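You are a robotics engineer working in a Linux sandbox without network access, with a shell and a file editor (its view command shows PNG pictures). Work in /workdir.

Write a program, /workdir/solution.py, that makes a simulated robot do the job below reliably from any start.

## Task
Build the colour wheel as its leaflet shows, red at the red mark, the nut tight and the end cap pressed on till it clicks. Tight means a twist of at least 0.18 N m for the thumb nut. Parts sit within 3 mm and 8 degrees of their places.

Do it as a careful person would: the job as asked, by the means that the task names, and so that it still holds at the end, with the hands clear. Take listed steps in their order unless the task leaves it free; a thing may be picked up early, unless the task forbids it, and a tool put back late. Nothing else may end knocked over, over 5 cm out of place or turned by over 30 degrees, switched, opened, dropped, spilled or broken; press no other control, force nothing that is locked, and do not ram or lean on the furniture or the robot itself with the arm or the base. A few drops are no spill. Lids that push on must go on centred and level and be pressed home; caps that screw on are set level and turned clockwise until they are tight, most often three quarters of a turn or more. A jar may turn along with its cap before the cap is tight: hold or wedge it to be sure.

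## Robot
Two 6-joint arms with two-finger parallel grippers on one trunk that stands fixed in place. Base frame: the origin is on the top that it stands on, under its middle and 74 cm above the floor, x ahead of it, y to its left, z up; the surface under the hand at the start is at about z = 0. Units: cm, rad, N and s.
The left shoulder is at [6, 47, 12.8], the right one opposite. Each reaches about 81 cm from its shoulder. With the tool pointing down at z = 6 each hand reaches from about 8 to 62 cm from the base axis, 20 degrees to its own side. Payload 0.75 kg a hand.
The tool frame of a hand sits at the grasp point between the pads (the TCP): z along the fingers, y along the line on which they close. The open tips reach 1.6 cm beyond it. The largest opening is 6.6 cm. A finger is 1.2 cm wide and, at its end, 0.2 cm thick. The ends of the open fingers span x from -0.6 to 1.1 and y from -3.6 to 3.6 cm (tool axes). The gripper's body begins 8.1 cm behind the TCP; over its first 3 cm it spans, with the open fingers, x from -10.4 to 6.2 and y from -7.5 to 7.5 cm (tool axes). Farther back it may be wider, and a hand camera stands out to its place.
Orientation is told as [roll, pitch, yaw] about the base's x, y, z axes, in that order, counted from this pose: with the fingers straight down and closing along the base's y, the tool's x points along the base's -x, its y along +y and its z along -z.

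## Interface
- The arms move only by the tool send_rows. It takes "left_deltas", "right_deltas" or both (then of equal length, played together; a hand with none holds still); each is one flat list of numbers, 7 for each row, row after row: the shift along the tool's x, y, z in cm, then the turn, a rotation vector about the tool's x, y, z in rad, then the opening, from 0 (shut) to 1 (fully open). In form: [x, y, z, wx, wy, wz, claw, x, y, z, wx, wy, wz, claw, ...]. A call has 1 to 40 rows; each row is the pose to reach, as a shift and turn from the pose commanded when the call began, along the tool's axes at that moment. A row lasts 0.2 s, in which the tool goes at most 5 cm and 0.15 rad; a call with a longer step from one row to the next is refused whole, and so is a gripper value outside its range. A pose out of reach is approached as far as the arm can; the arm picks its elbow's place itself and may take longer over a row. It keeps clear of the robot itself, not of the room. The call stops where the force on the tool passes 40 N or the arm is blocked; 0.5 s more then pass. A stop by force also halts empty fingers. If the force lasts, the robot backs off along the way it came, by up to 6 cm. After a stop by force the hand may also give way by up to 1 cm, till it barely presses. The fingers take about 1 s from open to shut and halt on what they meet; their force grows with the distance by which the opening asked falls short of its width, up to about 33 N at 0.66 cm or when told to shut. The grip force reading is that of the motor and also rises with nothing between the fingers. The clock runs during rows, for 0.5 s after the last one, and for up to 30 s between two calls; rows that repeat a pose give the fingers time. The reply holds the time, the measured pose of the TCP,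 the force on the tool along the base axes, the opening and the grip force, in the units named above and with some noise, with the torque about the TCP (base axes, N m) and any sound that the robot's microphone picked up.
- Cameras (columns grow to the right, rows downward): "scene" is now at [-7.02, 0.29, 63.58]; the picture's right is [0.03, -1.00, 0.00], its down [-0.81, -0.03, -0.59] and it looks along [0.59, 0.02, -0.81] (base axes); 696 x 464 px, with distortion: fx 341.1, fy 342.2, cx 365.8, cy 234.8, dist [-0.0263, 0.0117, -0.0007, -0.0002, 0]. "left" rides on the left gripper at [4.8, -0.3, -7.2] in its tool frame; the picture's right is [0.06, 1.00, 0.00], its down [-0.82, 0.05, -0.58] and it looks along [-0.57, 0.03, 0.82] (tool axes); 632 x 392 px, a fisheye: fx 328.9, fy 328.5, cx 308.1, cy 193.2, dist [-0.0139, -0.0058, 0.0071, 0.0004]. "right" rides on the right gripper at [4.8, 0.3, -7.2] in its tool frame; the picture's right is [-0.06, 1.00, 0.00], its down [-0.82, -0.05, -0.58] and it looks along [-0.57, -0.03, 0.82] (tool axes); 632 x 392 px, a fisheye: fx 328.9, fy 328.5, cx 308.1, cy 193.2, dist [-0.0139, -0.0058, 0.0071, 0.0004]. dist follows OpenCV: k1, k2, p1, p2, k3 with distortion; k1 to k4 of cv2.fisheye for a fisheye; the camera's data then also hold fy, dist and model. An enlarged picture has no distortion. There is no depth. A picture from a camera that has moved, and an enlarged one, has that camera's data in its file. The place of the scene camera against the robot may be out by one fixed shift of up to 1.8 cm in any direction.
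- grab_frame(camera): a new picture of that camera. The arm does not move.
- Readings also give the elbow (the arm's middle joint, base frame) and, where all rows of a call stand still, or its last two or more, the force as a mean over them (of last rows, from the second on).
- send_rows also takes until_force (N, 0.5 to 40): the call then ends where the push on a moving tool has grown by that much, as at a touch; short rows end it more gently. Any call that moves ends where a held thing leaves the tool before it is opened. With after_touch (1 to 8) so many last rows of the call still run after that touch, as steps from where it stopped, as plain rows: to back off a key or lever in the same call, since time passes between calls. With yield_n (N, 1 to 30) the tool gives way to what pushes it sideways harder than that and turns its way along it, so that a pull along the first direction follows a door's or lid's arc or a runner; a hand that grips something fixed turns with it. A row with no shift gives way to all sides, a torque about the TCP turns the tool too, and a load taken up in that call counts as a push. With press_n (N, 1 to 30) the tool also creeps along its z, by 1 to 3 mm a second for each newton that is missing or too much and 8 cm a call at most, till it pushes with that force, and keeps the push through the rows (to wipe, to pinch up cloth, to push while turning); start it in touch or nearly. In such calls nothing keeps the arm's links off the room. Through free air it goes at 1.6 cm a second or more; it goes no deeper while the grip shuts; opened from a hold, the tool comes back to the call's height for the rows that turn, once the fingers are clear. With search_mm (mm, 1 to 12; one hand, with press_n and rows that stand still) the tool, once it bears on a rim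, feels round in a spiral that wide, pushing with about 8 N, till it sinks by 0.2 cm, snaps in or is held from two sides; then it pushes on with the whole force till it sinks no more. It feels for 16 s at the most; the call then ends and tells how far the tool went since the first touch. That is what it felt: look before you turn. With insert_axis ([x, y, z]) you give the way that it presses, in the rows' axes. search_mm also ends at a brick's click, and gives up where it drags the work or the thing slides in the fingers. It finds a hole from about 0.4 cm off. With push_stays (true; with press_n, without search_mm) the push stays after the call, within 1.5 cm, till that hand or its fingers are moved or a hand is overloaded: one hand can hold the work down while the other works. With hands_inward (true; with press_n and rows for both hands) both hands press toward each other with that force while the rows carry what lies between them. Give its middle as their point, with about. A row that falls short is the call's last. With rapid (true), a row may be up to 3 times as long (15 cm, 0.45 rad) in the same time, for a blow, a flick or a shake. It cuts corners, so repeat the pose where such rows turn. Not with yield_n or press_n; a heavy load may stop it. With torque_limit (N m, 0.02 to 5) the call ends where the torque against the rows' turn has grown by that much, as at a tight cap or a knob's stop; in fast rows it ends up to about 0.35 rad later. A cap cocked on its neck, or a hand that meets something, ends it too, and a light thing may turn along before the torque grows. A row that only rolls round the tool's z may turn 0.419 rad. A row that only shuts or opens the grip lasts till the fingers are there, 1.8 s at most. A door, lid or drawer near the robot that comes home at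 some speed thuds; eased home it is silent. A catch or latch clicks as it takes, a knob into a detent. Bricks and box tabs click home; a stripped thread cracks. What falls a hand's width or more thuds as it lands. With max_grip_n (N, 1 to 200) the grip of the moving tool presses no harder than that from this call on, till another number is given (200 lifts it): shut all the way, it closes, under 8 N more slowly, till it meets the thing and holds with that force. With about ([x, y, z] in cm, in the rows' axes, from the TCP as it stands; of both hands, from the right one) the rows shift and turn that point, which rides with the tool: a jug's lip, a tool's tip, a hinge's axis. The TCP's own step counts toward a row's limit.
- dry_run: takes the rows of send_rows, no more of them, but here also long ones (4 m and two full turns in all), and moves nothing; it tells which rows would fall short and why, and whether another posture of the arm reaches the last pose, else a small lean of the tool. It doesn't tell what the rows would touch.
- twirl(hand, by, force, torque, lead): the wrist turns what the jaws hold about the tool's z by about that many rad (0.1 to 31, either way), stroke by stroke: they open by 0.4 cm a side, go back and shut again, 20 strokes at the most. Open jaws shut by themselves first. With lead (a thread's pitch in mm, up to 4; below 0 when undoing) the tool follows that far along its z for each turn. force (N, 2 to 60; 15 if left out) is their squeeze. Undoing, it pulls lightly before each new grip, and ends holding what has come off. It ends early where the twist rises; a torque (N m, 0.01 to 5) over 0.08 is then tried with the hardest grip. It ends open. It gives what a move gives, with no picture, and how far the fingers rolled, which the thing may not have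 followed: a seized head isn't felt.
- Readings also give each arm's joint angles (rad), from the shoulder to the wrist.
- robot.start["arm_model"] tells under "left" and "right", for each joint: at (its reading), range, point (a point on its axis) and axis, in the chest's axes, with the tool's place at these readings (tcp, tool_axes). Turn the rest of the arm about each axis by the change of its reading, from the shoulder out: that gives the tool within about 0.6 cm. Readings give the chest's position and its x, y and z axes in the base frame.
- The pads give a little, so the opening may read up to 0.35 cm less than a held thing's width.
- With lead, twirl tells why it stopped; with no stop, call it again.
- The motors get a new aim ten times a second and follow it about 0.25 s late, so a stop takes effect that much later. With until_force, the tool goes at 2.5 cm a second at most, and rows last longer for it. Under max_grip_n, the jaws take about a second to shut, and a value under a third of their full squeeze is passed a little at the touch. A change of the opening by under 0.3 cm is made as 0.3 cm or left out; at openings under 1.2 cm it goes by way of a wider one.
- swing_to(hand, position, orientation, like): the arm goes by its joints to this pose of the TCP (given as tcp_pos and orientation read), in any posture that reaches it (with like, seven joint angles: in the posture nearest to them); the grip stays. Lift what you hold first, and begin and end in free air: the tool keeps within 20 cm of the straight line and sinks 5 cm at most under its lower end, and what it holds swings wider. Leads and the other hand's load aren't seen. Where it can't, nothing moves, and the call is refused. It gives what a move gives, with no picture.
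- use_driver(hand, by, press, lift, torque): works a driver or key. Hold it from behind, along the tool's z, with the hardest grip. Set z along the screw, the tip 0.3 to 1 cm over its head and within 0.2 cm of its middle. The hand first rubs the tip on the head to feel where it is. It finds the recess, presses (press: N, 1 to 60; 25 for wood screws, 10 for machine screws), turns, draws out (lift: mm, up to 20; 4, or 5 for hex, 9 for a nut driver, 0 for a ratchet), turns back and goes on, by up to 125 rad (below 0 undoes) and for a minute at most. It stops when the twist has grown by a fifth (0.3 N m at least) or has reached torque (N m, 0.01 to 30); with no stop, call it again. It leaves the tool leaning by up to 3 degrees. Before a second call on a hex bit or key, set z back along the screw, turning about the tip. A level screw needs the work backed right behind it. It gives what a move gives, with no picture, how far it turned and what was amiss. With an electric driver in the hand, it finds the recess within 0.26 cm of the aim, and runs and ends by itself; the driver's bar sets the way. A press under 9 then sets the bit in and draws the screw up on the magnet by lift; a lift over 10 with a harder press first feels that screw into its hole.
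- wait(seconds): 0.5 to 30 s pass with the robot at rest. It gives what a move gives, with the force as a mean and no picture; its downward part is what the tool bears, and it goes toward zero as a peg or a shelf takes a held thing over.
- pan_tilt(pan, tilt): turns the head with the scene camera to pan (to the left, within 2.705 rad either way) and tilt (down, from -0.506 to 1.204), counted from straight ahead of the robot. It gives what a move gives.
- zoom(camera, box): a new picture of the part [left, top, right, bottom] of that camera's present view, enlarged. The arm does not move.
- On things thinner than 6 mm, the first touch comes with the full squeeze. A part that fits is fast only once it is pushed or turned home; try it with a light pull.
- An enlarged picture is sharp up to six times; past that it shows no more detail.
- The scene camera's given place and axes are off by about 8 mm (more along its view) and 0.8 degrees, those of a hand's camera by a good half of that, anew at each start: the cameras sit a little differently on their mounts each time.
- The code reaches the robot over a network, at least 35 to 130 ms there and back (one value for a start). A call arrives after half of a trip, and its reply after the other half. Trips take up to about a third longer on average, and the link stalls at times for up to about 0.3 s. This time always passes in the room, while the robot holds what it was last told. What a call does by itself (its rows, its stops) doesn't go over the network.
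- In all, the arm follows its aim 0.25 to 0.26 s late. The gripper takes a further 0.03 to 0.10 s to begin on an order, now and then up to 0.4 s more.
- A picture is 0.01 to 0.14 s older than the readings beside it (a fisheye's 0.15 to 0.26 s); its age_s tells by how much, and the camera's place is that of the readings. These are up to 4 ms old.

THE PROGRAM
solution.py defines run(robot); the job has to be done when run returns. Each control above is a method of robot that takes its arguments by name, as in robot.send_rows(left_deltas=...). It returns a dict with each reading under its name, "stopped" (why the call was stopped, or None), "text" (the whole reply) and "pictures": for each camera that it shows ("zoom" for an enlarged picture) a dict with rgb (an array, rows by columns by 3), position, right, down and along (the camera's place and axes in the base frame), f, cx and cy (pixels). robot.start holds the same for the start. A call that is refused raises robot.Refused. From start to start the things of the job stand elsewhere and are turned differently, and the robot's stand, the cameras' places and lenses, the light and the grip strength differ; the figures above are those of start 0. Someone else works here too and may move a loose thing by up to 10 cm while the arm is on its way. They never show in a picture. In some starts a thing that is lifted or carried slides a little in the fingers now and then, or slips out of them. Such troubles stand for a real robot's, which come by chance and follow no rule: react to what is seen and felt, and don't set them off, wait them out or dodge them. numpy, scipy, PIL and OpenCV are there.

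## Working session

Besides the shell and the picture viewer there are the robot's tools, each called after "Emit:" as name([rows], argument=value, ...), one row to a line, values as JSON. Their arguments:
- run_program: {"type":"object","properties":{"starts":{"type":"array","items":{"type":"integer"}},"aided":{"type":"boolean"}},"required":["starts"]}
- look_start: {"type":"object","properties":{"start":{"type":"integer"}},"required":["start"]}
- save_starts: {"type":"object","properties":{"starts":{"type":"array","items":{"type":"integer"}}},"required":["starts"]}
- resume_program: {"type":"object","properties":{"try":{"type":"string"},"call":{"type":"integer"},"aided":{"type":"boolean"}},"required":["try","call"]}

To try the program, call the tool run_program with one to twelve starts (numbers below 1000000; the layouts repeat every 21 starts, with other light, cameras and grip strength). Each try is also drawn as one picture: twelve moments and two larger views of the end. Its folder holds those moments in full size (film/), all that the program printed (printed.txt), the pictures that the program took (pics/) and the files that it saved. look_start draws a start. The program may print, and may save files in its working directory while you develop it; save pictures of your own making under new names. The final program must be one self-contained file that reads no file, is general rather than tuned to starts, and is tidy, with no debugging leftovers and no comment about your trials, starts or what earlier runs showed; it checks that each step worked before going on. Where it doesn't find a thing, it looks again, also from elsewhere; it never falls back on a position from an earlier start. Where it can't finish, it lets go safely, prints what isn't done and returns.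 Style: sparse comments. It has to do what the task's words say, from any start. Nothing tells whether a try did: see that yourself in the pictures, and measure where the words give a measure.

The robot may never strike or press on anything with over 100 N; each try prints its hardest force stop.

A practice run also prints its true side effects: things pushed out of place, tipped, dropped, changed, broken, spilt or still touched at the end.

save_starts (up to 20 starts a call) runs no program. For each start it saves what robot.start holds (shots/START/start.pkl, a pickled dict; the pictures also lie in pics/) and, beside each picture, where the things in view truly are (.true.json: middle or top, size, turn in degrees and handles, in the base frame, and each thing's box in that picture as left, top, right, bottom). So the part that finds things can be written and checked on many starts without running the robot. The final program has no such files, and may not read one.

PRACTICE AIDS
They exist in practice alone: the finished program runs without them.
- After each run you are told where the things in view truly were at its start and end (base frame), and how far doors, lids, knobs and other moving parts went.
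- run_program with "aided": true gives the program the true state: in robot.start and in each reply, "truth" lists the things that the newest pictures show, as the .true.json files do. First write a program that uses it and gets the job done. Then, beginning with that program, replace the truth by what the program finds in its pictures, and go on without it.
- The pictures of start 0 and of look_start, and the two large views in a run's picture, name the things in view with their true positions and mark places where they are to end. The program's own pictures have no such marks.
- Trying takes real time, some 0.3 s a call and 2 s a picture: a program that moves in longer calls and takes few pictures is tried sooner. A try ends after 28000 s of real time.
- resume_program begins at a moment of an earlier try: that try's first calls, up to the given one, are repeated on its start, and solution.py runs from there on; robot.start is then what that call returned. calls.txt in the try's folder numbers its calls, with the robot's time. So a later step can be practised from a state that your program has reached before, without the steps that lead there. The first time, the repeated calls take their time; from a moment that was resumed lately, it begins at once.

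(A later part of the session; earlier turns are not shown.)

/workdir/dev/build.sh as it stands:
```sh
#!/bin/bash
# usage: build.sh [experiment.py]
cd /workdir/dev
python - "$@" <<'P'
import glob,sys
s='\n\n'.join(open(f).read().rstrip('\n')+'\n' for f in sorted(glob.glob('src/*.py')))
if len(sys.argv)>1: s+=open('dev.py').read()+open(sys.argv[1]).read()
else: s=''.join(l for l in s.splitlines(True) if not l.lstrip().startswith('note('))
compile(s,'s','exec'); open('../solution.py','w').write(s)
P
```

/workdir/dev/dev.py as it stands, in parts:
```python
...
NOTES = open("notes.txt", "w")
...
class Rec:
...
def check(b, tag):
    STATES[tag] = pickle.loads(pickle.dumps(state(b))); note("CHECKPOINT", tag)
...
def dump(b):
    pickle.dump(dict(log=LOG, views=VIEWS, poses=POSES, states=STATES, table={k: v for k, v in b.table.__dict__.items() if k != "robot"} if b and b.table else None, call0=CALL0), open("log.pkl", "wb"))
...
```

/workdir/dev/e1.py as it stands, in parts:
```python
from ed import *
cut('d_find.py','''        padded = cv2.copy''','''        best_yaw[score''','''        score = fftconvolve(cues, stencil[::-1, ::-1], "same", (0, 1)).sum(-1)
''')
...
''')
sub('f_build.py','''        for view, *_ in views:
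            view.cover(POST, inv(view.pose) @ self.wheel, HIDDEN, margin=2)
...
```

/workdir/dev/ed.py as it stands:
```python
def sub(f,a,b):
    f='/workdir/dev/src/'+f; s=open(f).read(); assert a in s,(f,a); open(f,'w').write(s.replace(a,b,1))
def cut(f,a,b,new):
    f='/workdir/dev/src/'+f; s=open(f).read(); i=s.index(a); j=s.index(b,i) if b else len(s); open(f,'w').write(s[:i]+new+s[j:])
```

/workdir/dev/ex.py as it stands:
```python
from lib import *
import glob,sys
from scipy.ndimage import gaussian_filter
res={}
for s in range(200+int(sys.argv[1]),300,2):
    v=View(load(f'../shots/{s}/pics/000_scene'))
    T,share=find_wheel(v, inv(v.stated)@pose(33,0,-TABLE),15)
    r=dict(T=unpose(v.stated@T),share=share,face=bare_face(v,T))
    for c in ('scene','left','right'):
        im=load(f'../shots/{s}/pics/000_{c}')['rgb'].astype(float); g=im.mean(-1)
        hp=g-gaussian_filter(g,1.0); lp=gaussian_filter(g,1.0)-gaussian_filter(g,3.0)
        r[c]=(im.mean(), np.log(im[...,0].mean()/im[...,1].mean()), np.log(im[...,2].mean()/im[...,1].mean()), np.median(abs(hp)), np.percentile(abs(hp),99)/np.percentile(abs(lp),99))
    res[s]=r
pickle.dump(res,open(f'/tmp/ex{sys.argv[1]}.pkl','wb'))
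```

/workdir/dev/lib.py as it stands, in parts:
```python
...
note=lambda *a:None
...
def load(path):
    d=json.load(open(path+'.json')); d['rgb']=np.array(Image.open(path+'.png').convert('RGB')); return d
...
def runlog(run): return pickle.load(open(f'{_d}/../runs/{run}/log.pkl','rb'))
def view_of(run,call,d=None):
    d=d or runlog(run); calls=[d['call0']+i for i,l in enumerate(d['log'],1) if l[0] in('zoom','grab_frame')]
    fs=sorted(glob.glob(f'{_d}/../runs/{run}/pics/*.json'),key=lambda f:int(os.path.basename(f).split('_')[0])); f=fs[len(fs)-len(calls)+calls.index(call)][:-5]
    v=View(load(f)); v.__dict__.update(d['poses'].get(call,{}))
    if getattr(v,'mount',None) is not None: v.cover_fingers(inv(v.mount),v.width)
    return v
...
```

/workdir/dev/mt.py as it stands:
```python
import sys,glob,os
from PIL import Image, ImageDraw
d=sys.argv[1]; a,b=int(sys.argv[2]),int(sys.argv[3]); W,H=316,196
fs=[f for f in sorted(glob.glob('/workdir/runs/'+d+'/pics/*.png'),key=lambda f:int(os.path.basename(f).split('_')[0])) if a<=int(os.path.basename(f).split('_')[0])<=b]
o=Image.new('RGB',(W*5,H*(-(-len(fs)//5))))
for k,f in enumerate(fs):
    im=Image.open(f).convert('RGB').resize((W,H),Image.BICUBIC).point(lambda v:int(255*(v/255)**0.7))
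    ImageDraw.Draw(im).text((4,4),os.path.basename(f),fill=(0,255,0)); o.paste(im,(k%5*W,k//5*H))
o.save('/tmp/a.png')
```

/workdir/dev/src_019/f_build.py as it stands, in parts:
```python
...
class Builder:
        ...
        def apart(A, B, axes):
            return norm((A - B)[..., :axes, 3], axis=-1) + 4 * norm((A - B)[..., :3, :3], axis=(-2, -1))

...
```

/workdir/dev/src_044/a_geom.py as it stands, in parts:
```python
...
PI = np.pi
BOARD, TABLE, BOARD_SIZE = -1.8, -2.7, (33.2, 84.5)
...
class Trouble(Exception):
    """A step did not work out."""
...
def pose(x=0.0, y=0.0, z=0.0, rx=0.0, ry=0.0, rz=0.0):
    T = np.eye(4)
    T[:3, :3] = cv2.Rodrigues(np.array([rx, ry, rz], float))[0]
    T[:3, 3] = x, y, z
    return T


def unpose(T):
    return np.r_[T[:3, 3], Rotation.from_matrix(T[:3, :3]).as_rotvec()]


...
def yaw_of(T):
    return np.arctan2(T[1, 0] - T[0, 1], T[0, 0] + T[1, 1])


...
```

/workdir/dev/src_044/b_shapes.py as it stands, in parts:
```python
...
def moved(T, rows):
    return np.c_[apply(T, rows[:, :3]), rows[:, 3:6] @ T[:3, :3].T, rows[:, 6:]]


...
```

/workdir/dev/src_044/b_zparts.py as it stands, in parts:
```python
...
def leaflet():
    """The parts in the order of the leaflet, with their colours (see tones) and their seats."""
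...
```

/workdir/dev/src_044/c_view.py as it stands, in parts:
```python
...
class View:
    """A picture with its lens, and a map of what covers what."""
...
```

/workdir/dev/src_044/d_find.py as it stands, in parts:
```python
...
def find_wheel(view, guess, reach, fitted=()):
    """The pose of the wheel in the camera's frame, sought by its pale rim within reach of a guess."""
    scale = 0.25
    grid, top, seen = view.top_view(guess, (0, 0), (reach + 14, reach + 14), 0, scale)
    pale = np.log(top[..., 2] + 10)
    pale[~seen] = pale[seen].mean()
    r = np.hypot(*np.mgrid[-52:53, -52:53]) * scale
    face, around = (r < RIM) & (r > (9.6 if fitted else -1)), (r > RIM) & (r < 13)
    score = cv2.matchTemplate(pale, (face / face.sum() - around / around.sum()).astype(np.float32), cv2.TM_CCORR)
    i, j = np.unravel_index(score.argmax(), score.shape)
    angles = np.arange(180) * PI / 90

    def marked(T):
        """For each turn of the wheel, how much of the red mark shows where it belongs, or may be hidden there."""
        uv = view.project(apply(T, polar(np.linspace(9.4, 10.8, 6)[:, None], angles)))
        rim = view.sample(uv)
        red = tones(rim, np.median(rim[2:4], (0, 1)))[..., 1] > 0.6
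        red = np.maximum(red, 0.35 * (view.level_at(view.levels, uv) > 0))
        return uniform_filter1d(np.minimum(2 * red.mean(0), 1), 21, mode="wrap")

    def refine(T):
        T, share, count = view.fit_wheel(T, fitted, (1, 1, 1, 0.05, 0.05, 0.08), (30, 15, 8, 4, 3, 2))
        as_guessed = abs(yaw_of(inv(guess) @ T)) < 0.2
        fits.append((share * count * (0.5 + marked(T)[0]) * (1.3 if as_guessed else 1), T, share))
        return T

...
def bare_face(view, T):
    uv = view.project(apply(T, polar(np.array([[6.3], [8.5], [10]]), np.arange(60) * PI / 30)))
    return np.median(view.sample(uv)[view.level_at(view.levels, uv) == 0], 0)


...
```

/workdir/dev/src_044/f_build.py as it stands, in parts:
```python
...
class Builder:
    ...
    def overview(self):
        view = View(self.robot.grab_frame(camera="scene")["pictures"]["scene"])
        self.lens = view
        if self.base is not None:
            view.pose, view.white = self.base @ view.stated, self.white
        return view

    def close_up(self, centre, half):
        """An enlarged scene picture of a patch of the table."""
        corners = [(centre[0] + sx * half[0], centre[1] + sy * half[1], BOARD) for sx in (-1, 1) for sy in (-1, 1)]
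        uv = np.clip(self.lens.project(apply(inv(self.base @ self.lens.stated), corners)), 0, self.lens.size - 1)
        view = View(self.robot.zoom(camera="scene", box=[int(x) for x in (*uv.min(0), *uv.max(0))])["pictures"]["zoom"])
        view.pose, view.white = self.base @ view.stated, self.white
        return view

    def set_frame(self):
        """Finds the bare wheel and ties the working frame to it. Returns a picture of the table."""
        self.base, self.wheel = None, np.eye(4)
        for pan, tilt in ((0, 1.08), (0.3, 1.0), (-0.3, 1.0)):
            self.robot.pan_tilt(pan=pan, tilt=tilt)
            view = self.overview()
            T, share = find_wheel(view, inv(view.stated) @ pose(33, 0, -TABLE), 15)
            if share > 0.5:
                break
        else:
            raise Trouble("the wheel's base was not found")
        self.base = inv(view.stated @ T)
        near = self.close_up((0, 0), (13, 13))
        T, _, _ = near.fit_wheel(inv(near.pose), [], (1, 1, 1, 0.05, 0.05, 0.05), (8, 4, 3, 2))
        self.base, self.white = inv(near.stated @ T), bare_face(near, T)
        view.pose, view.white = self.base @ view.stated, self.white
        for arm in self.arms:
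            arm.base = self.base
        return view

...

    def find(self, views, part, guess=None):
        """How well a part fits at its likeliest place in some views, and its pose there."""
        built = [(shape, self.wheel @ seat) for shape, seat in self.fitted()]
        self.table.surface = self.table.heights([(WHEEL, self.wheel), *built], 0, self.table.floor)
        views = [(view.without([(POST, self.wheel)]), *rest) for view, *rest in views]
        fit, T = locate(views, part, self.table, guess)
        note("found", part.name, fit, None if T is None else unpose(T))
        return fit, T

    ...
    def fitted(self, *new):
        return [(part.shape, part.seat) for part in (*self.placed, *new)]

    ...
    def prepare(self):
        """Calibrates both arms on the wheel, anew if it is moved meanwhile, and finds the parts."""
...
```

View /tmp/a.png

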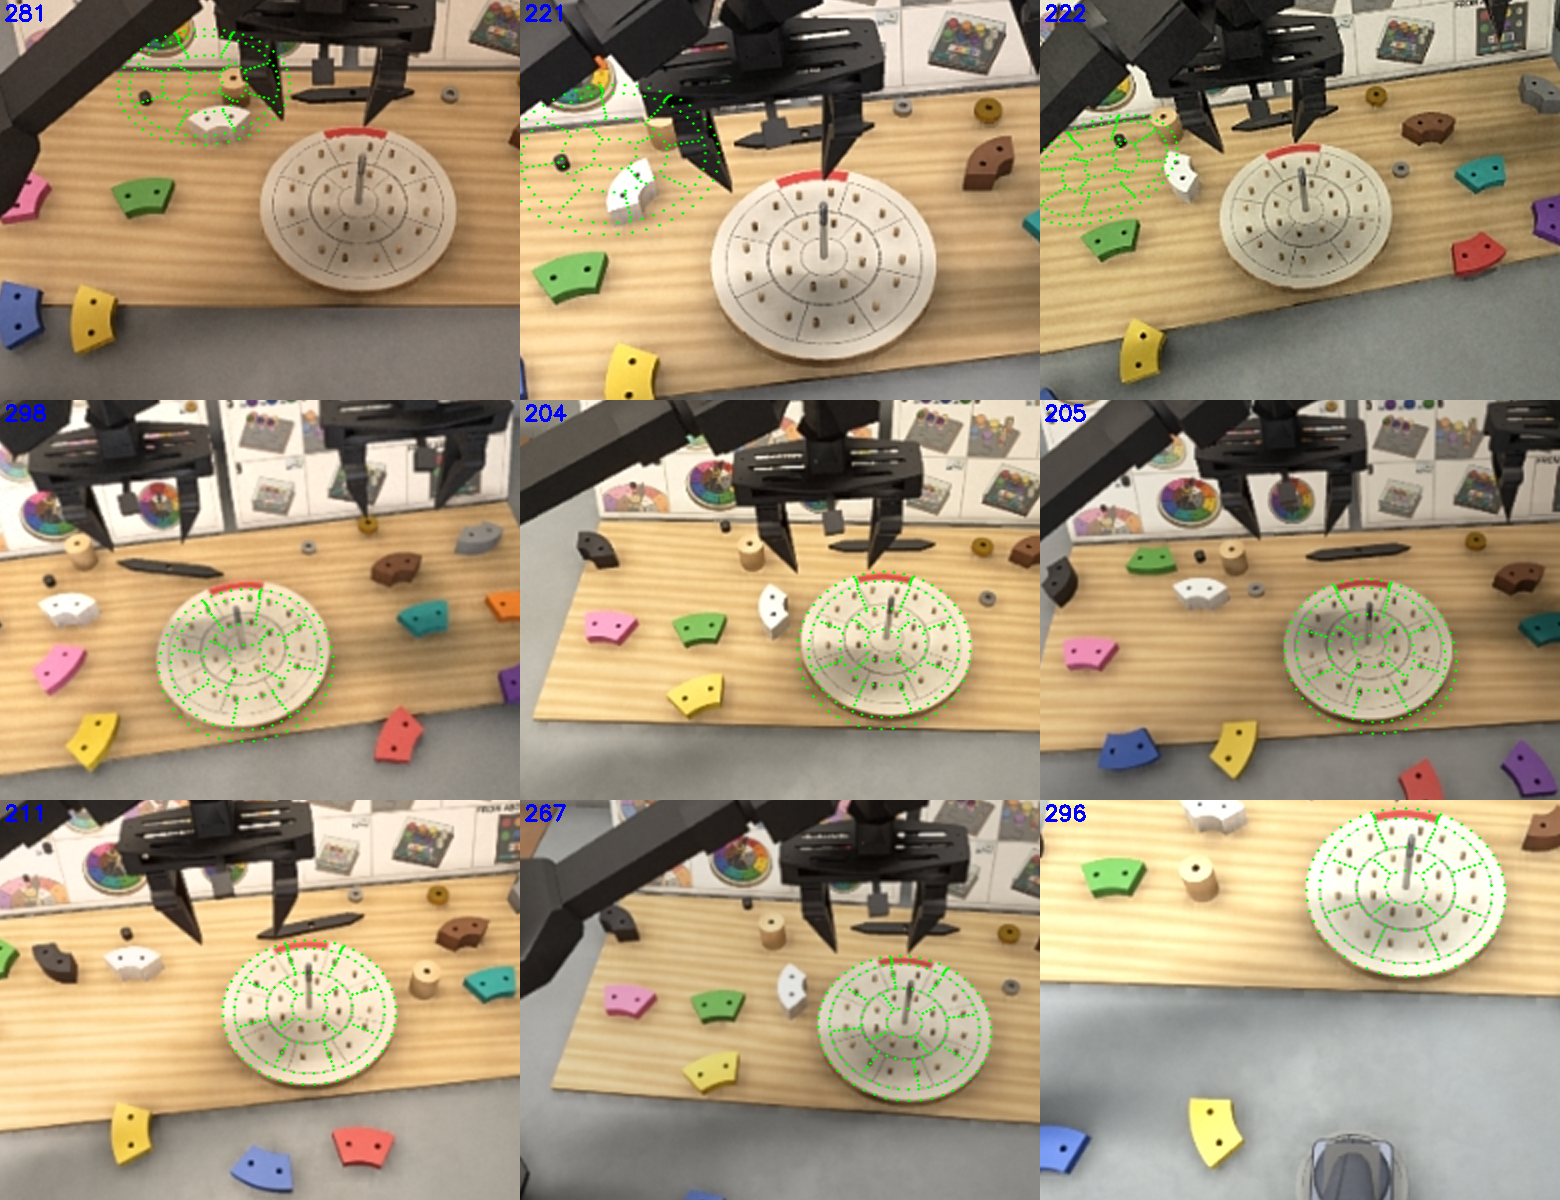

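```bash
cd /workdir/dev; export OMP_NUM_THREADS=1 OPENBLAS_NUM_THREADS=1; cat x1.py; echo ------; cat dev.py; echo -----; cat x2.py
```

```text
def run(robot):
    b = Builder(Rec(robot))
    try:
        b.prepare()
        check(b, "ready")
        for i in range(17):
            b.assemble(b.parts[i]); check(b, i)
        b.park(b.active)
    except Exception:
        traceback.print_exc(file=NOTES)
    dump(b); NOTES.flush()
------


# ---- dev only
import pickle, time, traceback, os
np.set_printoptions(suppress=True, precision=2, linewidth=200)
LOG = []
NOTES = open("notes.txt", "w")
def note(*a):
    a = [np.r_[x[:3], np.degrees(x[3:])] if isinstance(x, np.ndarray) and x.shape == (6,) and a[0] != "calib" else round(float(x), 2) if isinstance(x, (float, np.floating)) else x for x in a]
    print(f"#{CALL0 + len(LOG)}", *a, file=NOTES, flush=True)
CALL0 = 0
class Rec:
    def __init__(s, r): s.r = r; s.start = r.start; s.Refused = r.Refused
    def __getattr__(s, n):
        def f(**k):
            r = getattr(s.r, n)(**k)
            LOG.append((n, k, {a: b for a, b in r.items() if a != "pictures"}))
            if r.get("stopped"): note("STOP", r["stopped"])
            for l in r["text"].splitlines():
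                if not l.startswith(("t:", "left", "right", "chest", "head", "every row", "stopped in")) and n not in ("zoom", "grab_frame"): note("TEXT", l)
            return r
        return f
VIEWS = []
def _wrap(name):
    old = getattr(View, name)
    def f(self, *a, **k):
        r = old(self, *a, **k)
        VIEWS.append((getattr(self, "call", -1), name, r, [x for x in a if isinstance(x, np.ndarray)], next((n for n, s in SHAPES.items() if s is a[0]), None)))
        return r
    setattr(View, name, f)
SHAPES = {n: globals()[n] for n in "COLOUR_BLOCK SHADE_BLOCK HUB POINTER COLLAR NUT CAP".split()}
_wrap("fit_shape"); _wrap("fit_wheel")
_init = View.__init__
def _vi(self, p): _init(self, p); self.call = CALL0 + len(LOG)
View.__init__ = _vi
POSES = {}
def _keep(cls, name):
    old = getattr(cls, name)
    def f(self, *a, **k):
        v = old(self, *a, **k)
        POSES[v.call] = {n: getattr(v, n, None) for n in ("pose", "mount", "white")}; POSES[v.call]["width"] = getattr(self, "width", None)
        return v
    setattr(cls, name, f)
_keep(Arm, "look"); _keep(Builder, "close_up"); _keep(Builder, "overview")
def state(b):
    return dict(call=CALL0 + len(LOG), b={k: v for k, v in b.__dict__.items() if k not in ("robot", "arms", "parts", "placed", "table", "active", "lens", "held", "grip", "setback")},
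                lens={k: v for k, v in b.lens.__dict__.items() if k not in ("image", "levels")},
                arms=[{k: v for k, v in a.__dict__.items() if k != "robot"} for a in b.arms], lies=[p.lies for p in b.parts],
                placed=[b.parts.index(p) for p in b.placed], active=b.arms.index(b.active) if b.active else None)
STATES = {}
def check(b, tag):
    STATES[tag] = pickle.loads(pickle.dumps(state(b))); note("CHECKPOINT", tag)
def restore(robot, run, tag):
    global CALL0
    d = pickle.load(open(f"/workdir/runs/{run}/log.pkl", "rb")); s = d["states"][tag]; CALL0 = s["call"]
    b = Builder.__new__(Builder); b.__dict__.update(s["b"]); b.robot = robot; b.arms = []; b.setback = (Trouble, robot.Refused, np.linalg.LinAlgError)
    for x in s["arms"]:
        a = Arm.__new__(Arm); a.__dict__.update(x); a.setbacks = []; a.snapped = False; a.robot = robot; b.arms.append(a)
    b.parts = leaflet(); b.held = b.grip = b.aim = None; b.wheel_lost = False
    for p, l in zip(b.parts, s["lies"]): p.lies = l
    b.placed = [b.parts[i] for i in s["placed"]]; b.active = None if s["active"] is None else b.arms[s["active"]]
    b.table = Table.__new__(Table); b.table.__dict__.update(d["table"]); b.table.robot = [(FOOT, b.arms[0].base)] + [(h, b.arms[0].base @ pose(*a.shoulder[:2])) for a in b.arms for h in (MOUNT, SHOULDER)]; b.lens = View.__new__(View); b.lens.__dict__.update(s["lens"])
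    return b
def dump(b):
    pickle.dump(dict(log=LOG, views=VIEWS, poses=POSES, states=STATES, table={k: v for k, v in b.table.__dict__.items() if k != "robot"} if b and b.table else None, call0=CALL0), open("log.pkl", "wb"))
Builder.off = lambda self, seat: unpose(inv(self.wheel @ at_height(seat, 0)) @ self.active.tool @ self.hold)
-----
def run(robot):
    global CALL0
    b = restore(Rec(robot), "042_start124", 5); CALL0 = 380
    for a in b.arms: a.read(robot.start); a.slack = 0 * a.slack; a.claw = 1.0; a.snapped = False
    b.active = b.arms[0]; p = b.parts[6]; p.last = p.lies; p.lies = None; p.upset = True
    try:
        b.assemble(p); check(b, 6)
    except Exception:
        traceback.print_exc(file=NOTES)
    dump(b); NOTES.flush()
```

```bash
cd /workdir/dev; export OMP_NUM_THREADS=1 OPENBLAS_NUM_THREADS=1
cat > /tmp/e.py <<'E'
from ed import *
sub('d_find.py','''    angles = np.arange(180) * PI / 90
''','''    angles, span = np.arange(180) * PI / 90, int(min(2 * view.f[0] / norm(guess[:3, 3]), 30))
    spans, tilt = [s for s in (span, span // 2, span // 4) if s > 6] + [4, 3, 2], 0.05 if view.model == "fisheye" else 0.015
''')
sub('d_find.py','''(1, 1, 1, 0.05, 0.05, 0.08), (30, 15, 8, 4, 3, 2))
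        as_guessed''','''(1, 1, 1, tilt, tilt, 0.08), spans)
        as_guessed''')
sub('f_build.py','''        self.lens = view
        if self.base is not None:
            view.pose, view.white = self.base @ view.stated, self.white
        return view
''','''        view.pose, self.lens = self.base @ view.stated, view
        return view
''')
cut('f_build.py','    def set_frame(self):','    def find(self, views, part, guess=None):','''    def spot_wheel(self, reach):
        """Seeks the wheel from the head. Returns an enlarged picture, the wheel's pose in it and how well it fits."""
        view = self.overview()
        rough = view.pose @ find_wheel(view, inv(view.pose) @ self.wheel, reach, self.fitted())[0]
        near = self.close_up(rough[:2, 3], (14, 14))
        return near, *find_wheel(near, inv(near.pose) @ pose(*rough[:3, 3], rz=yaw_of(rough)), 2, self.fitted())

    def set_frame(self):
        """Finds the bare wheel and ties the working frame to it. Returns a picture of the table."""
        self.base, self.wheel = pose(-33, 0, TABLE), np.eye(4)
        for pan, tilt in ((0, 1.08), (0.3, 1.0), (-0.3, 1.0)):
            self.robot.pan_tilt(pan=pan, tilt=tilt)
            near, T, share = self.spot_wheel(15)
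            note("frame", unpose(near.stated @ T), share, bare_face(near, T))
            if share > 0.5:
                break
        else:
            raise Trouble("the wheel's base was not found")
        self.base, self.white, view = inv(near.stated @ T), bare_face(near, T), self.lens
        view.pose, view.white = self.base @ view.stated, self.white
        for arm in self.arms:
            arm.base = self.base
        return view

    def follow_wheel(self):
        """Looks for the wheel from the head. True if it has been moved."""
        view, T, share = self.spot_wheel(13)
        note("follow", unpose(view.pose @ T), share)
        if share < 0.4:
            raise Trouble("the wheel's base was not found")
        found = pose(*(view.pose @ T)[:2, 3], rz=yaw_of(view.pose @ T))
        moved, self.wheel_lost = apart(found, self.wheel, 2) > 0.7, False
        if moved:
            self.wheel = found
        return moved

''')
E
cat ed.py; PYTHONPATH=$PYTHONPATH:. python /tmp/e.py; sed -n 15,70p src/f_build.py
cat > fw.py <<'E'
from lib import *
import glob,re,time
for d in sorted(glob.glob('../runs/039_*')+glob.glob('../runs/042_*')+glob.glob('../runs/043_*'))[int(sys.argv[1])::2]:
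    run=os.path.basename(d); L=runlog(run); placed=0; parts=leaflet(); last=None
    if run.startswith('043'): placed=6
    for l in open(d+'/notes.txt'):
        if 'CHECKPOINT' in l and 'ready' not in l: placed=int(l.split()[-1])+1
        if ' follow ' in l and placed!=last:
            last=placed
            c=int(l.split()[0][1:]); fitted=[(p.shape,p.seat) for p in parts[:placed]]
            try: v=view_of(run,c,L); z=view_of(run,c+5,L)
            except Exception as e: continue
            t=time.time(); T,s=find_wheel(v,inv(v.pose),13,fitted); r=v.pose@T; t1=time.time()
            T2,s2=find_wheel(z,inv(z.pose)@pose(*r[:3,3],rz=yaw_of(r)),2,fitted)
            f=lambda T:np.round(np.r_[T[:3,3],np.degrees(unpose(T)[3:])],1).tolist()
            print(run[:3],run[9:],placed,l.split()[-1],f(r),round(s,2),f(z.pose@T2),round(s2,2),round(t1-t,1),round(time.time()-t1,1),flush=True)
E
python fw.py 0 > /tmp/o0 & python fw.py 1 > /tmp/o1; wait; cat /tmp/o0 /tmp/o1
```

```text
def sub(f,a,b):
    f='/workdir/dev/src/'+f; s=open(f).read(); assert a in s,(f,a); open(f,'w').write(s.replace(a,b,1))
def cut(f,a,b,new):
    f='/workdir/dev/src/'+f; s=open(f).read(); i=s.index(a); j=s.index(b,i) if b else len(s); open(f,'w').write(s[:i]+new+s[j:])
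        self.wheel, self.wheel_lost = np.eye(4), False
        self.lens = self.base = self.white = self.table = None
        self.active = self.held = self.grip = self.hold = self.aim = self.twist = None

    # -------- looking

    def overview(self):
        view = View(self.robot.grab_frame(camera="scene")["pictures"]["scene"])
        view.pose, self.lens = self.base @ view.stated, view
        return view

    def close_up(self, centre, half):
        """An enlarged scene picture of a patch of the table."""
        corners = [(centre[0] + sx * half[0], centre[1] + sy * half[1], BOARD) for sx in (-1, 1) for sy in (-1, 1)]
        uv = np.clip(self.lens.project(apply(inv(self.base @ self.lens.stated), corners)), 0, self.lens.size - 1)
        view = View(self.robot.zoom(camera="scene", box=[int(x) for x in (*uv.min(0), *uv.max(0))])["pictures"]["zoom"])
        view.pose, view.white = self.base @ view.stated, self.white
        return view

    def spot_wheel(self, reach):
        """Seeks the wheel from the head. Returns an enlarged picture, the wheel's pose in it and how well it fits."""
        view = self.overview()
        rough = view.pose @ find_wheel(view, inv(view.pose) @ self.wheel, reach, self.fitted())[0]
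        near = self.close_up(rough[:2, 3], (14, 14))
        return near, *find_wheel(near, inv(near.pose) @ pose(*rough[:3, 3], rz=yaw_of(rough)), 2, self.fitted())

    def set_frame(self):
        """Finds the bare wheel and ties the working frame to it. Returns a picture of the table."""
        self.base, self.wheel = pose(-33, 0, TABLE), np.eye(4)
        for pan, tilt in ((0, 1.08), (0.3, 1.0), (-0.3, 1.0)):
            self.robot.pan_tilt(pan=pan, tilt=tilt)
            near, T, share = self.spot_wheel(15)
            note("frame", unpose(near.stated @ T), share, bare_face(near, T))
            if share > 0.5:
                break
        else:
            raise Trouble("the wheel's base was not found")
        self.base, self.white, view = inv(near.stated @ T), bare_face(near, T), self.lens
        view.pose, view.white = self.base @ view.stated, self.white
        for arm in self.arms:
            arm.base = self.base
        return view

    def follow_wheel(self):
        """Looks for the wheel from the head. True if it has been moved."""
        view, T, share = self.spot_wheel(13)
        note("follow", unpose(view.pose @ T), share)
        if share < 0.4:
            raise Trouble("the wheel's base was not found")
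        found = pose(*(view.pose @ T)[:2, 3], rz=yaw_of(view.pose @ T))
        moved, self.wheel_lost = apart(found, self.wheel, 2) > 0.7, False
        if moved:
            self.wheel = found
        return moved

    def find(self, views, part, guess=None):
039 42 0 0.88 [-0.0, 0.1, 0.1, 0.0, -0.1, 0.0] 0.88 [-0.0, 0.0, 0.0, 0.0, 0.0, -0.0] 0.94 1.2 1.2
039 42 5 0.9 [0.0, 0.2, 0.1, 0.0, 0.2, 0.5] 0.9 [0.1, 0.2, 0.0, -0.0, 0.0, 0.5] 0.86 1.0 1.5
039 47 0 0.65 [-0.0, 0.1, 0.2, -0.0, 0.0, 0.1] 0.66 [-0.0, 0.0, 0.0, 0.0, 0.0, -0.0] 0.94 4.0 1.1
039 55 0 0.78 [-0.0, 0.1, 0.1, 0.0, -0.1, 0.1] 0.78 [-0.0, 0.0, 0.0, -0.0, 0.1, -0.0] 0.94 1.0 1.2
039 55 4 0.8 [-0.0, -0.2, 0.1, 0.1, -0.2, -0.1] 0.8 [-0.0, -0.2, -0.0, 0.0, 0.1, -0.1] 0.9 1.3 1.8
039 55 9 0.87 [-0.0, -0.3, 0.1, 0.0, 0.0, 0.1] 0.87 [-0.0, -0.4, -0.1, -0.1, 0.1, 0.1] 0.89 1.7 2.5
042 118 0 0.86 [-0.1, 0.1, 0.2, 0.0, -0.0, 0.0] 0.86 [-0.0, 0.0, 0.0, -0.0, 0.1, -0.0] 0.92 1.1 1.2
042 120 0 0.8 [-0.0, 0.1, 0.2, 0.1, 0.0, 0.1] 0.8 [-0.0, 0.0, 0.0, -0.0, 0.0, -0.0] 0.93 1.1 1.2
042 120 6 0.83 [-0.0, 0.1, 0.2, 0.2, 0.0, 0.2] 0.83 [0.0, 0.0, -0.0, 0.0, 0.1, 0.0] 0.87 1.5 2.0
042 120 15 0.88 [-0.0, 0.0, 0.1, 0.1, -0.0, 0.3] 0.88 [-0.1, -0.1, 0.1, -0.1, -0.2, 0.2] 0.79 1.8 2.7
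042 122 0 0.69 [-0.1, 0.1, 0.1, 0.0, -0.0, 0.0] 0.7 [-0.0, 0.0, 0.0, -0.0, 0.1, 0.0] 0.93 3.6 1.1
042 122 11 0.86 [0.0, 0.1, 0.1, 0.1, -0.2, 0.2] 0.87 [-0.1, 0.1, 0.1, -0.0, -0.1, 0.0] 0.83 1.5 2.6
042 122 13 0.84 [0.0, 0.1, 0.2, 0.2, -0.2, 0.2] 0.85 [-0.1, 0.0, 0.1, -0.0, -0.1, 0.0] 0.83 1.6 2.3
042 124 0 0.78 [0.0, 0.1, 0.1, 0.0, -0.2, 0.0] 0.78 [-0.0, 0.0, 0.0, -0.0, 0.0, 0.0] 0.94 0.5 0.8
042 124 1 0.82 [0.0, 0.2, 0.1, 0.1, -0.2, 0.4] 0.82 [-0.0, 0.1, 0.0, 0.0, 0.0, 0.3] 0.94 0.7 0.8
042 124 6 0.85 [0.0, 0.2, 0.0, 0.1, -0.1, 0.2] 0.85 [0.0, 0.2, 0.0, 0.0, 0.1, 0.0] 0.91 1.1 1.7
042 126 0 0.73 [-0.0, 0.1, 0.1, 0.0, -0.1, -0.0] 0.73 [-0.0, 0.0, 0.0, -0.0, 0.0, -0.0] 0.93 0.8 1.0
042 126 8 0.84 [0.1, 0.2, 0.1, 0.2, -0.0, 0.4] 0.84 [0.0, 0.1, -0.0, 0.1, 0.1, 0.4] 0.86 1.2 2.0
042 128 0 0.72 [-0.1, 0.1, 0.2, 0.0, 0.1, 0.0] 0.72 [-0.0, 0.0, 0.1, 0.0, 0.0, 0.0] 0.92 0.8 1.0
042 128 5 0.81 [-0.1, 0.1, 0.2, 0.0, 0.0, -0.0] 0.8 [0.0, 0.0, -0.0, -0.1, 0.1, -0.0] 0.85 1.0 1.6
043 124 6 0.53 [0.0, 0.2, 0.1, 0.1, -0.1, 0.2] 0.86 [0.0, 0.2, 0.0, 0.0, 0.1, 0.0] 0.91 1.2 1.6
039 46 0 0.85 [-0.0, 0.1, 0.2, 0.0, 0.0, 0.0] 0.85 [-0.0, 0.0, 0.0, -0.0, 0.1, 0.0] 0.94 1.1 1.2
039 50 0 0.85 [-0.0, 0.1, 0.1, 0.0, -0.0, 0.1] 0.85 [-0.0, 0.0, 0.0, -0.0, 0.1, -0.0] 0.93 1.1 1.2
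039 58 0 0.86 [-0.0, 0.1, 0.1, 0.0, -0.1, 0.0] 0.86 [-0.0, 0.0, 0.0, -0.0, 0.1, -0.0] 0.93 1.2 1.2
042 119 0 0.85 [-0.1, 0.1, 0.2, 0.0, -0.1, 0.1] 0.85 [-0.0, 0.0, 0.1, 0.0, 0.0, 0.0] 0.93 1.2 1.2
042 121 0 0.81 [-0.0, 0.1, 0.1, 0.0, -0.1, 0.1] 0.81 [-0.0, 0.0, 0.1, -0.0, 0.0, -0.0] 0.93 1.1 1.2
042 123 0 0.82 [-0.1, 0.1, 0.2, 0.0, -0.1, 0.0] 0.82 [-0.0, 0.0, 0.0, -0.0, 0.0, -0.0] 0.94 1.1 1.2
042 125 0 0.68 [0.0, 0.1, 0.1, 0.0, -0.1, -0.0] 0.68 [-0.0, 0.0, 0.0, 0.0, 0.0, 0.0] 0.95 3.9 1.1
042 127 0 0.83 [-0.0, 0.1, 0.1, 0.1, -0.2, 0.0] 0.83 [-0.0, 0.0, 0.0, 0.0, 0.0, 0.0] 0.95 1.1 1.1
042 129 0 0.78 [-0.1, 0.1, 0.2, 0.1, -0.0, 0.0] 0.78 [-0.0, 0.0, 0.1, 0.0, -0.0, 0.0] 0.91 1.2 1.2
042 129 16 0.83 [0.1, 0.4, 0.2, 0.1, -0.3, -0.7] 0.84 [0.2, 0.3, -0.0, -0.1, 0.1, -0.7] 0.81 1.9 3.1
```

```bash
cd /workdir/dev; export OMP_NUM_THREADS=1 OPENBLAS_NUM_THREADS=1
python ex.py 0 & python ex.py 1; wait
cat > /tmp/t.py <<'E'
from lib import *
np.set_printoptions(suppress=True,precision=2,linewidth=170)
r={**pickle.load(open('/tmp/ex0.pkl','rb')),**pickle.load(open('/tmp/ex1.pkl','rb'))}
for s in sorted(r,key=lambda s:r[s]['share'])[:8]: print(s,round(r[s]['share'],2),r[s]['T'],r[s]['face'])
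print([(s,r[s]['T']) for s in r if abs(r[s]['T'][3:]).max()>0.05])
for n in ('005','008','011'):
    v=View(load(f'../runs/044_start130/pics/{n}_scene'))
    T,share=find_wheel(v, inv(v.stated)@pose(33,0,-TABLE),15)
    print(n, unpose(v.stated@T), share)
E
PYTHONPATH=$PYTHONPATH:. python /tmp/t.py
```

```text
281 0.27 [33.82  0.51  1.67 -0.01  0.01 -0.58] [180.93 144.12 105.79]
221 0.28 [48.68 15.7   1.06 -0.01  0.   -0.14] [225.09 191.02 138.54]
222 0.31 [32.98 -0.17  2.52  0.    0.   -0.03] [183.72 163.37 123.33]
230 0.6 [31.18 -4.57  3.7   0.    0.   -0.  ] [214.51 194.65 165.38]
298 0.6 [33.05  1.11  2.48 -0.   -0.    0.01] [233.67 214.48 184.09]
204 0.61 [31.77 -5.43  4.77 -0.   -0.    0.  ] [238.13 222.18 192.83]
211 0.61 [33.33 -5.84  4.05 -0.   -0.01 -0.01] [251.13 232.25 204.99]
205 0.61 [33.47 -4.66  3.24  0.   -0.01  0.01] [191.25 177.09 151.93]
[(221, array([48.68, 15.7 ,  1.06, -0.01,  0.  , -0.14])), (281, array([33.82,  0.51,  1.67, -0.01,  0.01, -0.58]))]
005 [32.82  1.33  3.76  0.01 -0.01 -0.2 ] 0.36992840095465396
008 [32.42  1.65  3.79  0.01 -0.01 -0.19] 0.38516746411483255
011 [33.09  1.18  3.94  0.01 -0.01 -0.02] 0.38609112709832133
```

```bash
cd /workdir/dev; export OMP_NUM_THREADS=1 OPENBLAS_NUM_THREADS=1
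cat > x5.py <<'E'
def run(robot):
    b = Builder(Rec(robot))
    try:
        b.prepare()
        check(b, "ready")
    except Exception:
        traceback.print_exc(file=NOTES)
    dump(b); NOTES.flush()
E
./build.sh x5.py
```

```text
(no output)
```

Emit:
run_program(starts=[130,296], aided=true)

```text
start 130: the program ran to its end; ended at 102 s after 39 calls; force stops 0; side effects: none; picture: runs/050_start130/film.png
truly, at the start (base frame, cm): red colour block middle [17.8, -16.3, 1.2], turned -37.0 degrees; orange colour block middle [33.5, -35.7, 1.7], turned -100.0 degrees; yellow colour block middle [23.2, 18.7, 1.7], turned 153.0 degrees; green colour block middle [48.0, 39.6, 1.7], turned 88.0 degrees; teal colour block middle [33.5, -23.7, 1.7], turned -82.0 degrees; blue colour block middle [25.5, 36.3, 1.7], turned -84.0 degrees; purple colour block middle [22.7, -32.9, 1.7], turned 108.0 degrees; pink colour block middle [33.7, 23.5, 1.7], turned 142.0 degrees; white shade block middle [41.9, 22.3, 2.3], turned -96.0 degrees; grey shade block middle [45.7, -34.6, 2.3], turned 99.0 degrees; black shade block middle [41.4, 35.3, 2.3], turned -86.0 degrees; brown shade block middle [41.9, -21.7, 2.3], turned -83.0 degrees; wooden hub middle [51.5, 21.2, 2.8], turned -178.0 degrees; pointer middle [48.0, 9.3, 1.3], turned -107.0 degrees; steel collar middle [48.7, -10.5, 1.3], turned -124.0 degrees; thumb nut middle [51.3, -19.7, 1.6], turned -90.0 degrees
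truly, at the end (base frame, cm): red colour block middle [17.8, -16.3, 1.2], turned -37.0 degrees; orange colour block middle [33.5, -35.7, 1.7], turned -100.0 degrees; yellow colour block middle [23.2, 18.7, 1.7], turned 153.0 degrees; green colour block middle [48.0, 39.6, 1.7], turned 88.0 degrees; teal colour block middle [33.5, -23.7, 1.7], turned -82.0 degrees; blue colour block middle [25.5, 36.3, 1.7], turned -84.0 degrees; purple colour block middle [22.7, -32.9, 1.7], turned 108.0 degrees; pink colour block middle [33.7, 23.5, 1.7], turned 142.0 degrees; white shade block middle [41.9, 22.3, 2.3], turned -96.0 degrees; grey shade block middle [45.7, -34.6, 2.3], turned 99.0 degrees; black shade block middle [41.4, 35.3, 2.3], turned -86.0 degrees; brown shade block middle [41.9, -21.7, 2.3], turned -83.0 degrees; wooden hub middle [51.5, 21.2, 2.8], turned -178.0 degrees; pointer middle [48.0, 9.3, 1.3], turned -107.0 degrees; steel collar middle [48.7, -10.5, 1.3], turned -124.0 degrees; thumb nut middle [51.3, -19.7, 1.6], turned -90.0 degrees

start 296: the program ran to its end; ended at 99 s after 39 calls; force stops 0; side effects: none; picture: runs/050_start296/film.png
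truly, at the start (base frame, cm): red colour block middle [19.3, -24.8, 1.4], turned -110.0 degrees; orange colour block middle [33.7, -46.9, 1.7], turned 9.0 degrees; yellow colour block middle [5.4, 13.2, 0.8], turned 22.0 degrees; green colour block middle [33.2, 27.8, 1.7], turned -85.0 degrees; teal colour block middle [33.5, -28.7, 1.7], turned -82.0 degrees; blue colour block middle [2.8, 28.9, 0.8], turned -90.0 degrees; purple colour block middle [19.8, -37.8, 1.4], turned -108.0 degrees; pink colour block middle [49.0, 28.3, 1.7], turned -119.0 degrees; white shade block middle [41.9, 17.3, 2.3], turned -96.0 degrees; grey shade block middle [45.8, -32.0, 2.3], turned 159.0 degrees; black shade block middle [38.7, 39.5, 1.9], turned -142.0 degrees; brown shade block middle [41.0, -21.2, 2.3], turned 116.0 degrees; wooden hub middle [32.5, 17.7, 2.8], turned -90.0 degrees; pointer middle [49.9, -7.7, 1.3], turned -72.0 degrees; steel collar middle [49.2, -18.2, 1.3], turned -90.0 degrees; thumb nut middle [50.1, -23.0, 1.6], turned 142.0 degrees
truly, at the end (base frame, cm): red colour block middle [19.3, -24.8, 1.4], turned -110.0 degrees; orange colour block middle [33.7, -46.9, 1.7], turned 9.0 degrees; yellow colour block middle [5.4, 13.2, 0.8], turned 22.0 degrees; green colour block middle [33.2, 27.8, 1.7], turned -85.0 degrees; teal colour block middle [33.5, -28.7, 1.7], turned -82.0 degrees; blue colour block middle [2.8, 28.9, 0.8], turned -90.0 degrees; purple colour block middle [19.8, -37.8, 1.4], turned -108.0 degrees; pink colour block middle [49.0, 28.3, 1.7], turned -119.0 degrees; white shade block middle [41.9, 17.3, 2.3], turned -96.0 degrees; grey shade block middle [45.8, -32.0, 2.3], turned 159.0 degrees; black shade block middle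 [38.7, 39.5, 1.9], turned -142.0 degrees; brown shade block middle [41.0, -21.2, 2.3], turned 116.0 degrees; wooden hub middle [32.5, 17.7, 2.8], turned -90.0 degrees; pointer middle [49.9, -7.7, 1.3], turned -72.0 degrees; steel collar middle [49.2, -18.2, 1.3], turned -90.0 degrees; thumb nut middle [50.1, -23.0, 1.6], turned 142.0 degrees
```

```bash
cd /workdir/dev; cut -c1-200 ../runs/050_start130/notes.txt | grep -v TEXT; cut -c1-200 ../runs/050_start296/notes.txt | grep -v TEXT; python mt.py 050_start130 1 100
```

```text
#5 frame [32.93  1.25  3.47  0.36  0.15 -1.05] 0.96 [243.88 246.77 228.96]
#17 calib right [32.86  0.04  2.82 -0.   -0.   -0.  ] [ 0.   -0.03 -0.25 -1.11 -0.61  2.38] [-0.21 -0.4   0.19  0.   -0.01 -0.01] 3
#30 calib left [32.83  0.53  2.77 -0.    0.    0.01] [-0.    0.16  0.1  -2.15 -0.55  1.9 ] [0.04 0.28 0.51 0.   0.   0.  ] 2
#33 follow [-0.    0.    0.01 -0.    0.01 -0.  ] 0.96
#39 found red block 0.94 [-14.16 -16.45  -2.13   0.88  -9.97 -36.78]
#39 found orange block 0.99 [  1.53 -36.04  -1.84   0.55  -0.65 -99.99]
#39 found yellow block 0.99 [ -9.08  18.22  -1.83  -0.3   -0.62 152.62]
#39 found green block 0.98 [15.64 39.34 -1.86 -0.54 -0.15 87.72]
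#39 found teal block 0.97 [  1.53 -24.01  -1.84   0.51  -0.35 -81.91]
#39 found blue block 0.97 [ -6.46  36.05  -1.85   0.3   -0.62 -84.25]
#39 found purple block 0.95 [ -9.71 -33.31  -1.8   -0.06  -0.06 107.89]
#39 found pink block 0.99 [  1.41  23.04  -1.84  -0.03  -1.04 141.74]
#39 found white block 0.93 [  9.96  21.98  -1.74   0.6   -0.51 -96.03]
#39 found grey block 0.97 [ 13.22 -34.93  -1.82  -0.55  -0.09  98.76]
#39 found black block 0.96 [  9.58  35.07  -1.88   0.49  -0.4  -86.01]
#39 found brown block 0.98 [ 10.07 -22.04  -1.87   0.05  -0.55 -83.18]
#39 found hub 0.97 [19.31 20.91 -1.79 -0.13 -0.11  1.35]
#39 found pointer 0.87 [15.86  9.01 -1.88 -0.61  1.16 71.69]
#39 found collar 0.97 [ 16.49 -10.8   -1.79  -0.1   -0.23  -0.18]
#39 found thumb nut 0.99 [ 19.09 -19.99  -1.77  -0.04  -0.44  -0.48]
#39 found end cap 0.8 [16.07 25.55 -1.85 -0.06  0.15  0.38]
#39 CHECKPOINT ready
#5 frame [32.58 -4.51  4.1  -0.14 -0.31 -0.47] 0.97 [250.98 244.47 224.01]
#17 calib right [32.43 -4.32  2.6  -0.    0.    0.01] [-0.    0.04  0.08  1.2  -1.67 -0.66] [-0.18 -0.38  0.04 -0.   -0.   -0.01] 3
#30 calib left [32.09 -5.17  2.63 -0.    0.   -0.01] [ 0.    0.03  0.28  1.49 -1.36  1.02] [ 0.21 -0.21 -0.28  0.    0.    0.  ] 3
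#33 follow [ 0.   -0.   -0.    0.    0.01 -0.  ] 0.96
#39 found red block 1.0 [ -12.49  -20.22   -2.05   12.94   -9.38 -110.56]
#39 found orange block 0.99 [  1.75 -42.32  -2.16  -1.33  -0.37   8.87]
#39 found yellow block 0.93 [-26.88  18.14  -2.7    0.15  -0.37  21.87]
#39 found green block 0.99 [  1.21  32.53  -1.83   0.5   -0.64 -85.16]
#39 found teal block 1.0 [  1.52 -24.01  -1.84   0.59  -0.31 -81.9 ]
#39 found blue block 0.97 [-29.24  33.64  -2.7    0.01  -0.28 -90.13]
#39 found purple block 0.99 [ -11.99  -33.27   -2.07   14.46  -11.09 -107.76]
#39 found pink block 0.97 [  16.98   32.88   -1.79    0.37   -0.89 -118.89]
#39 found white block 0.95 [  9.96  21.99  -1.74   0.64  -0.6  -96.15]
#39 found grey block 0.95 [ 13.51 -27.62  -1.81  -0.07   0.48 159.16]
#39 found black block 0.91 [   6.89   43.9    -2.4    -5.88  -16.29 -140.16]
#39 found brown block 0.98 [  8.53 -16.61  -1.83  -0.46  -0.09 115.97]
#39 found hub 0.96 [ 0.3  22.42 -1.82 -0.04  0.03  0.58]
#39 found pointer 0.86 [ 17.76  -2.99  -1.88   1.3   -0.53 109.47]
#39 found collar 1.0 [ 17.   -13.5   -1.81   0.08  -0.05  -0.17]
#39 found thumb nut 0.97 [ 17.88 -18.29  -1.78   0.03  -0.19   0.42]
#39 found end cap 0.83 [17.57 23.03 -1.85 -0.04  0.03  0.81]
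#39 CHECKPOINT ready
```

View /tmp/a.png

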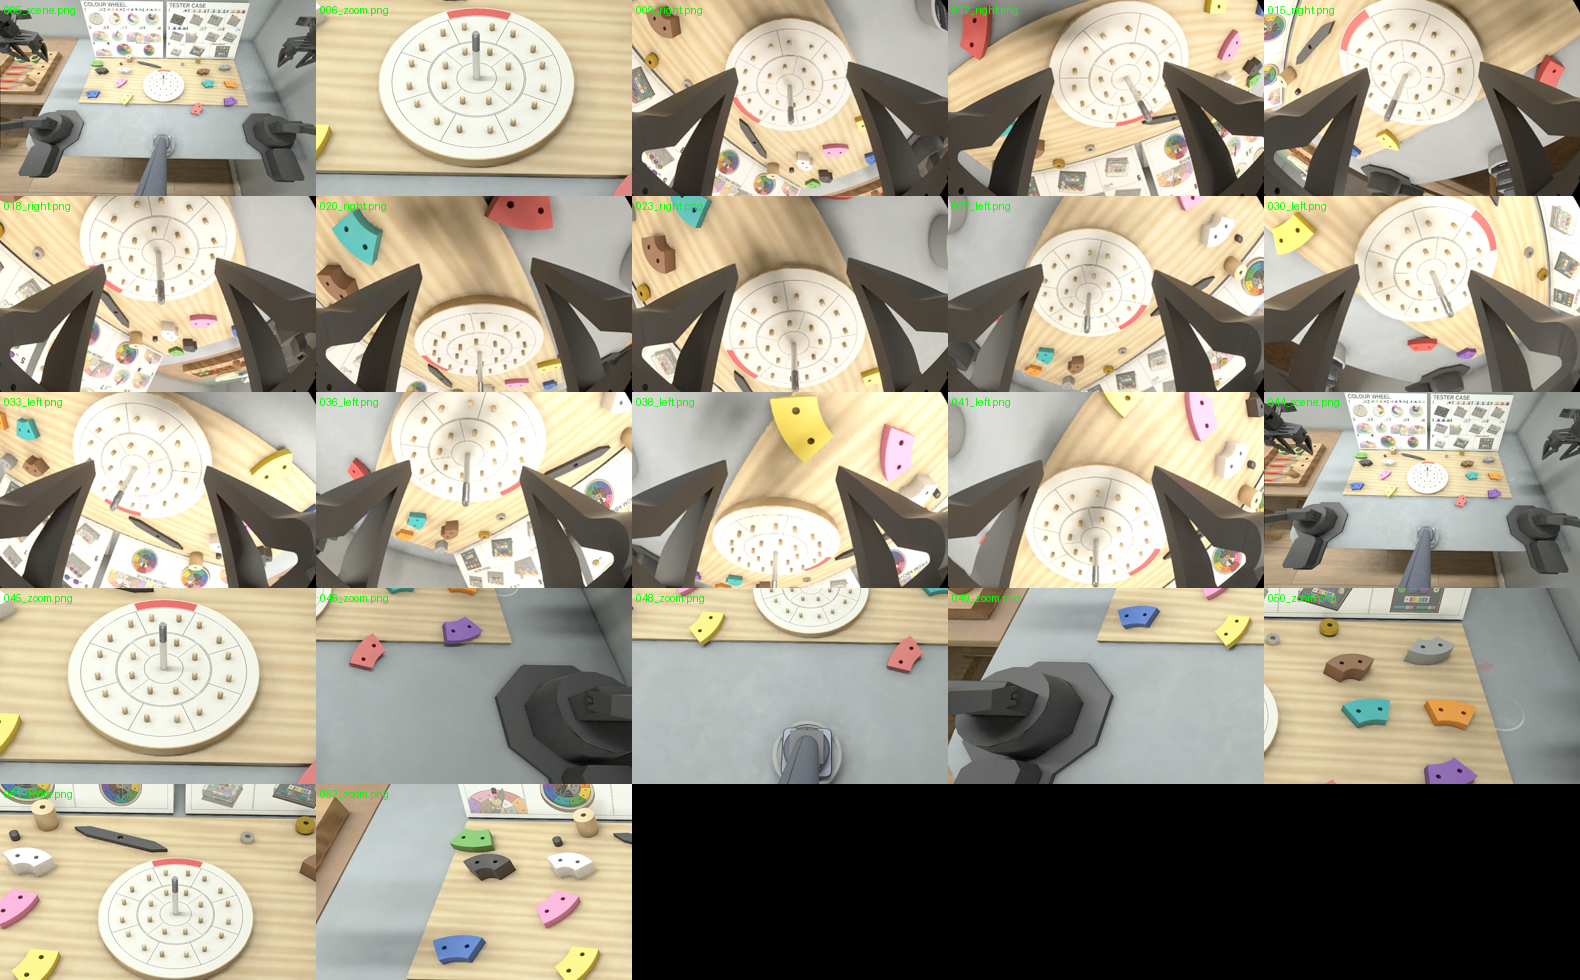

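```bash
cd /workdir/dev; export OMP_NUM_THREADS=1 OPENBLAS_NUM_THREADS=1; ./build.sh x1.py; cp -r src src_051
```

```text
(no output)
```

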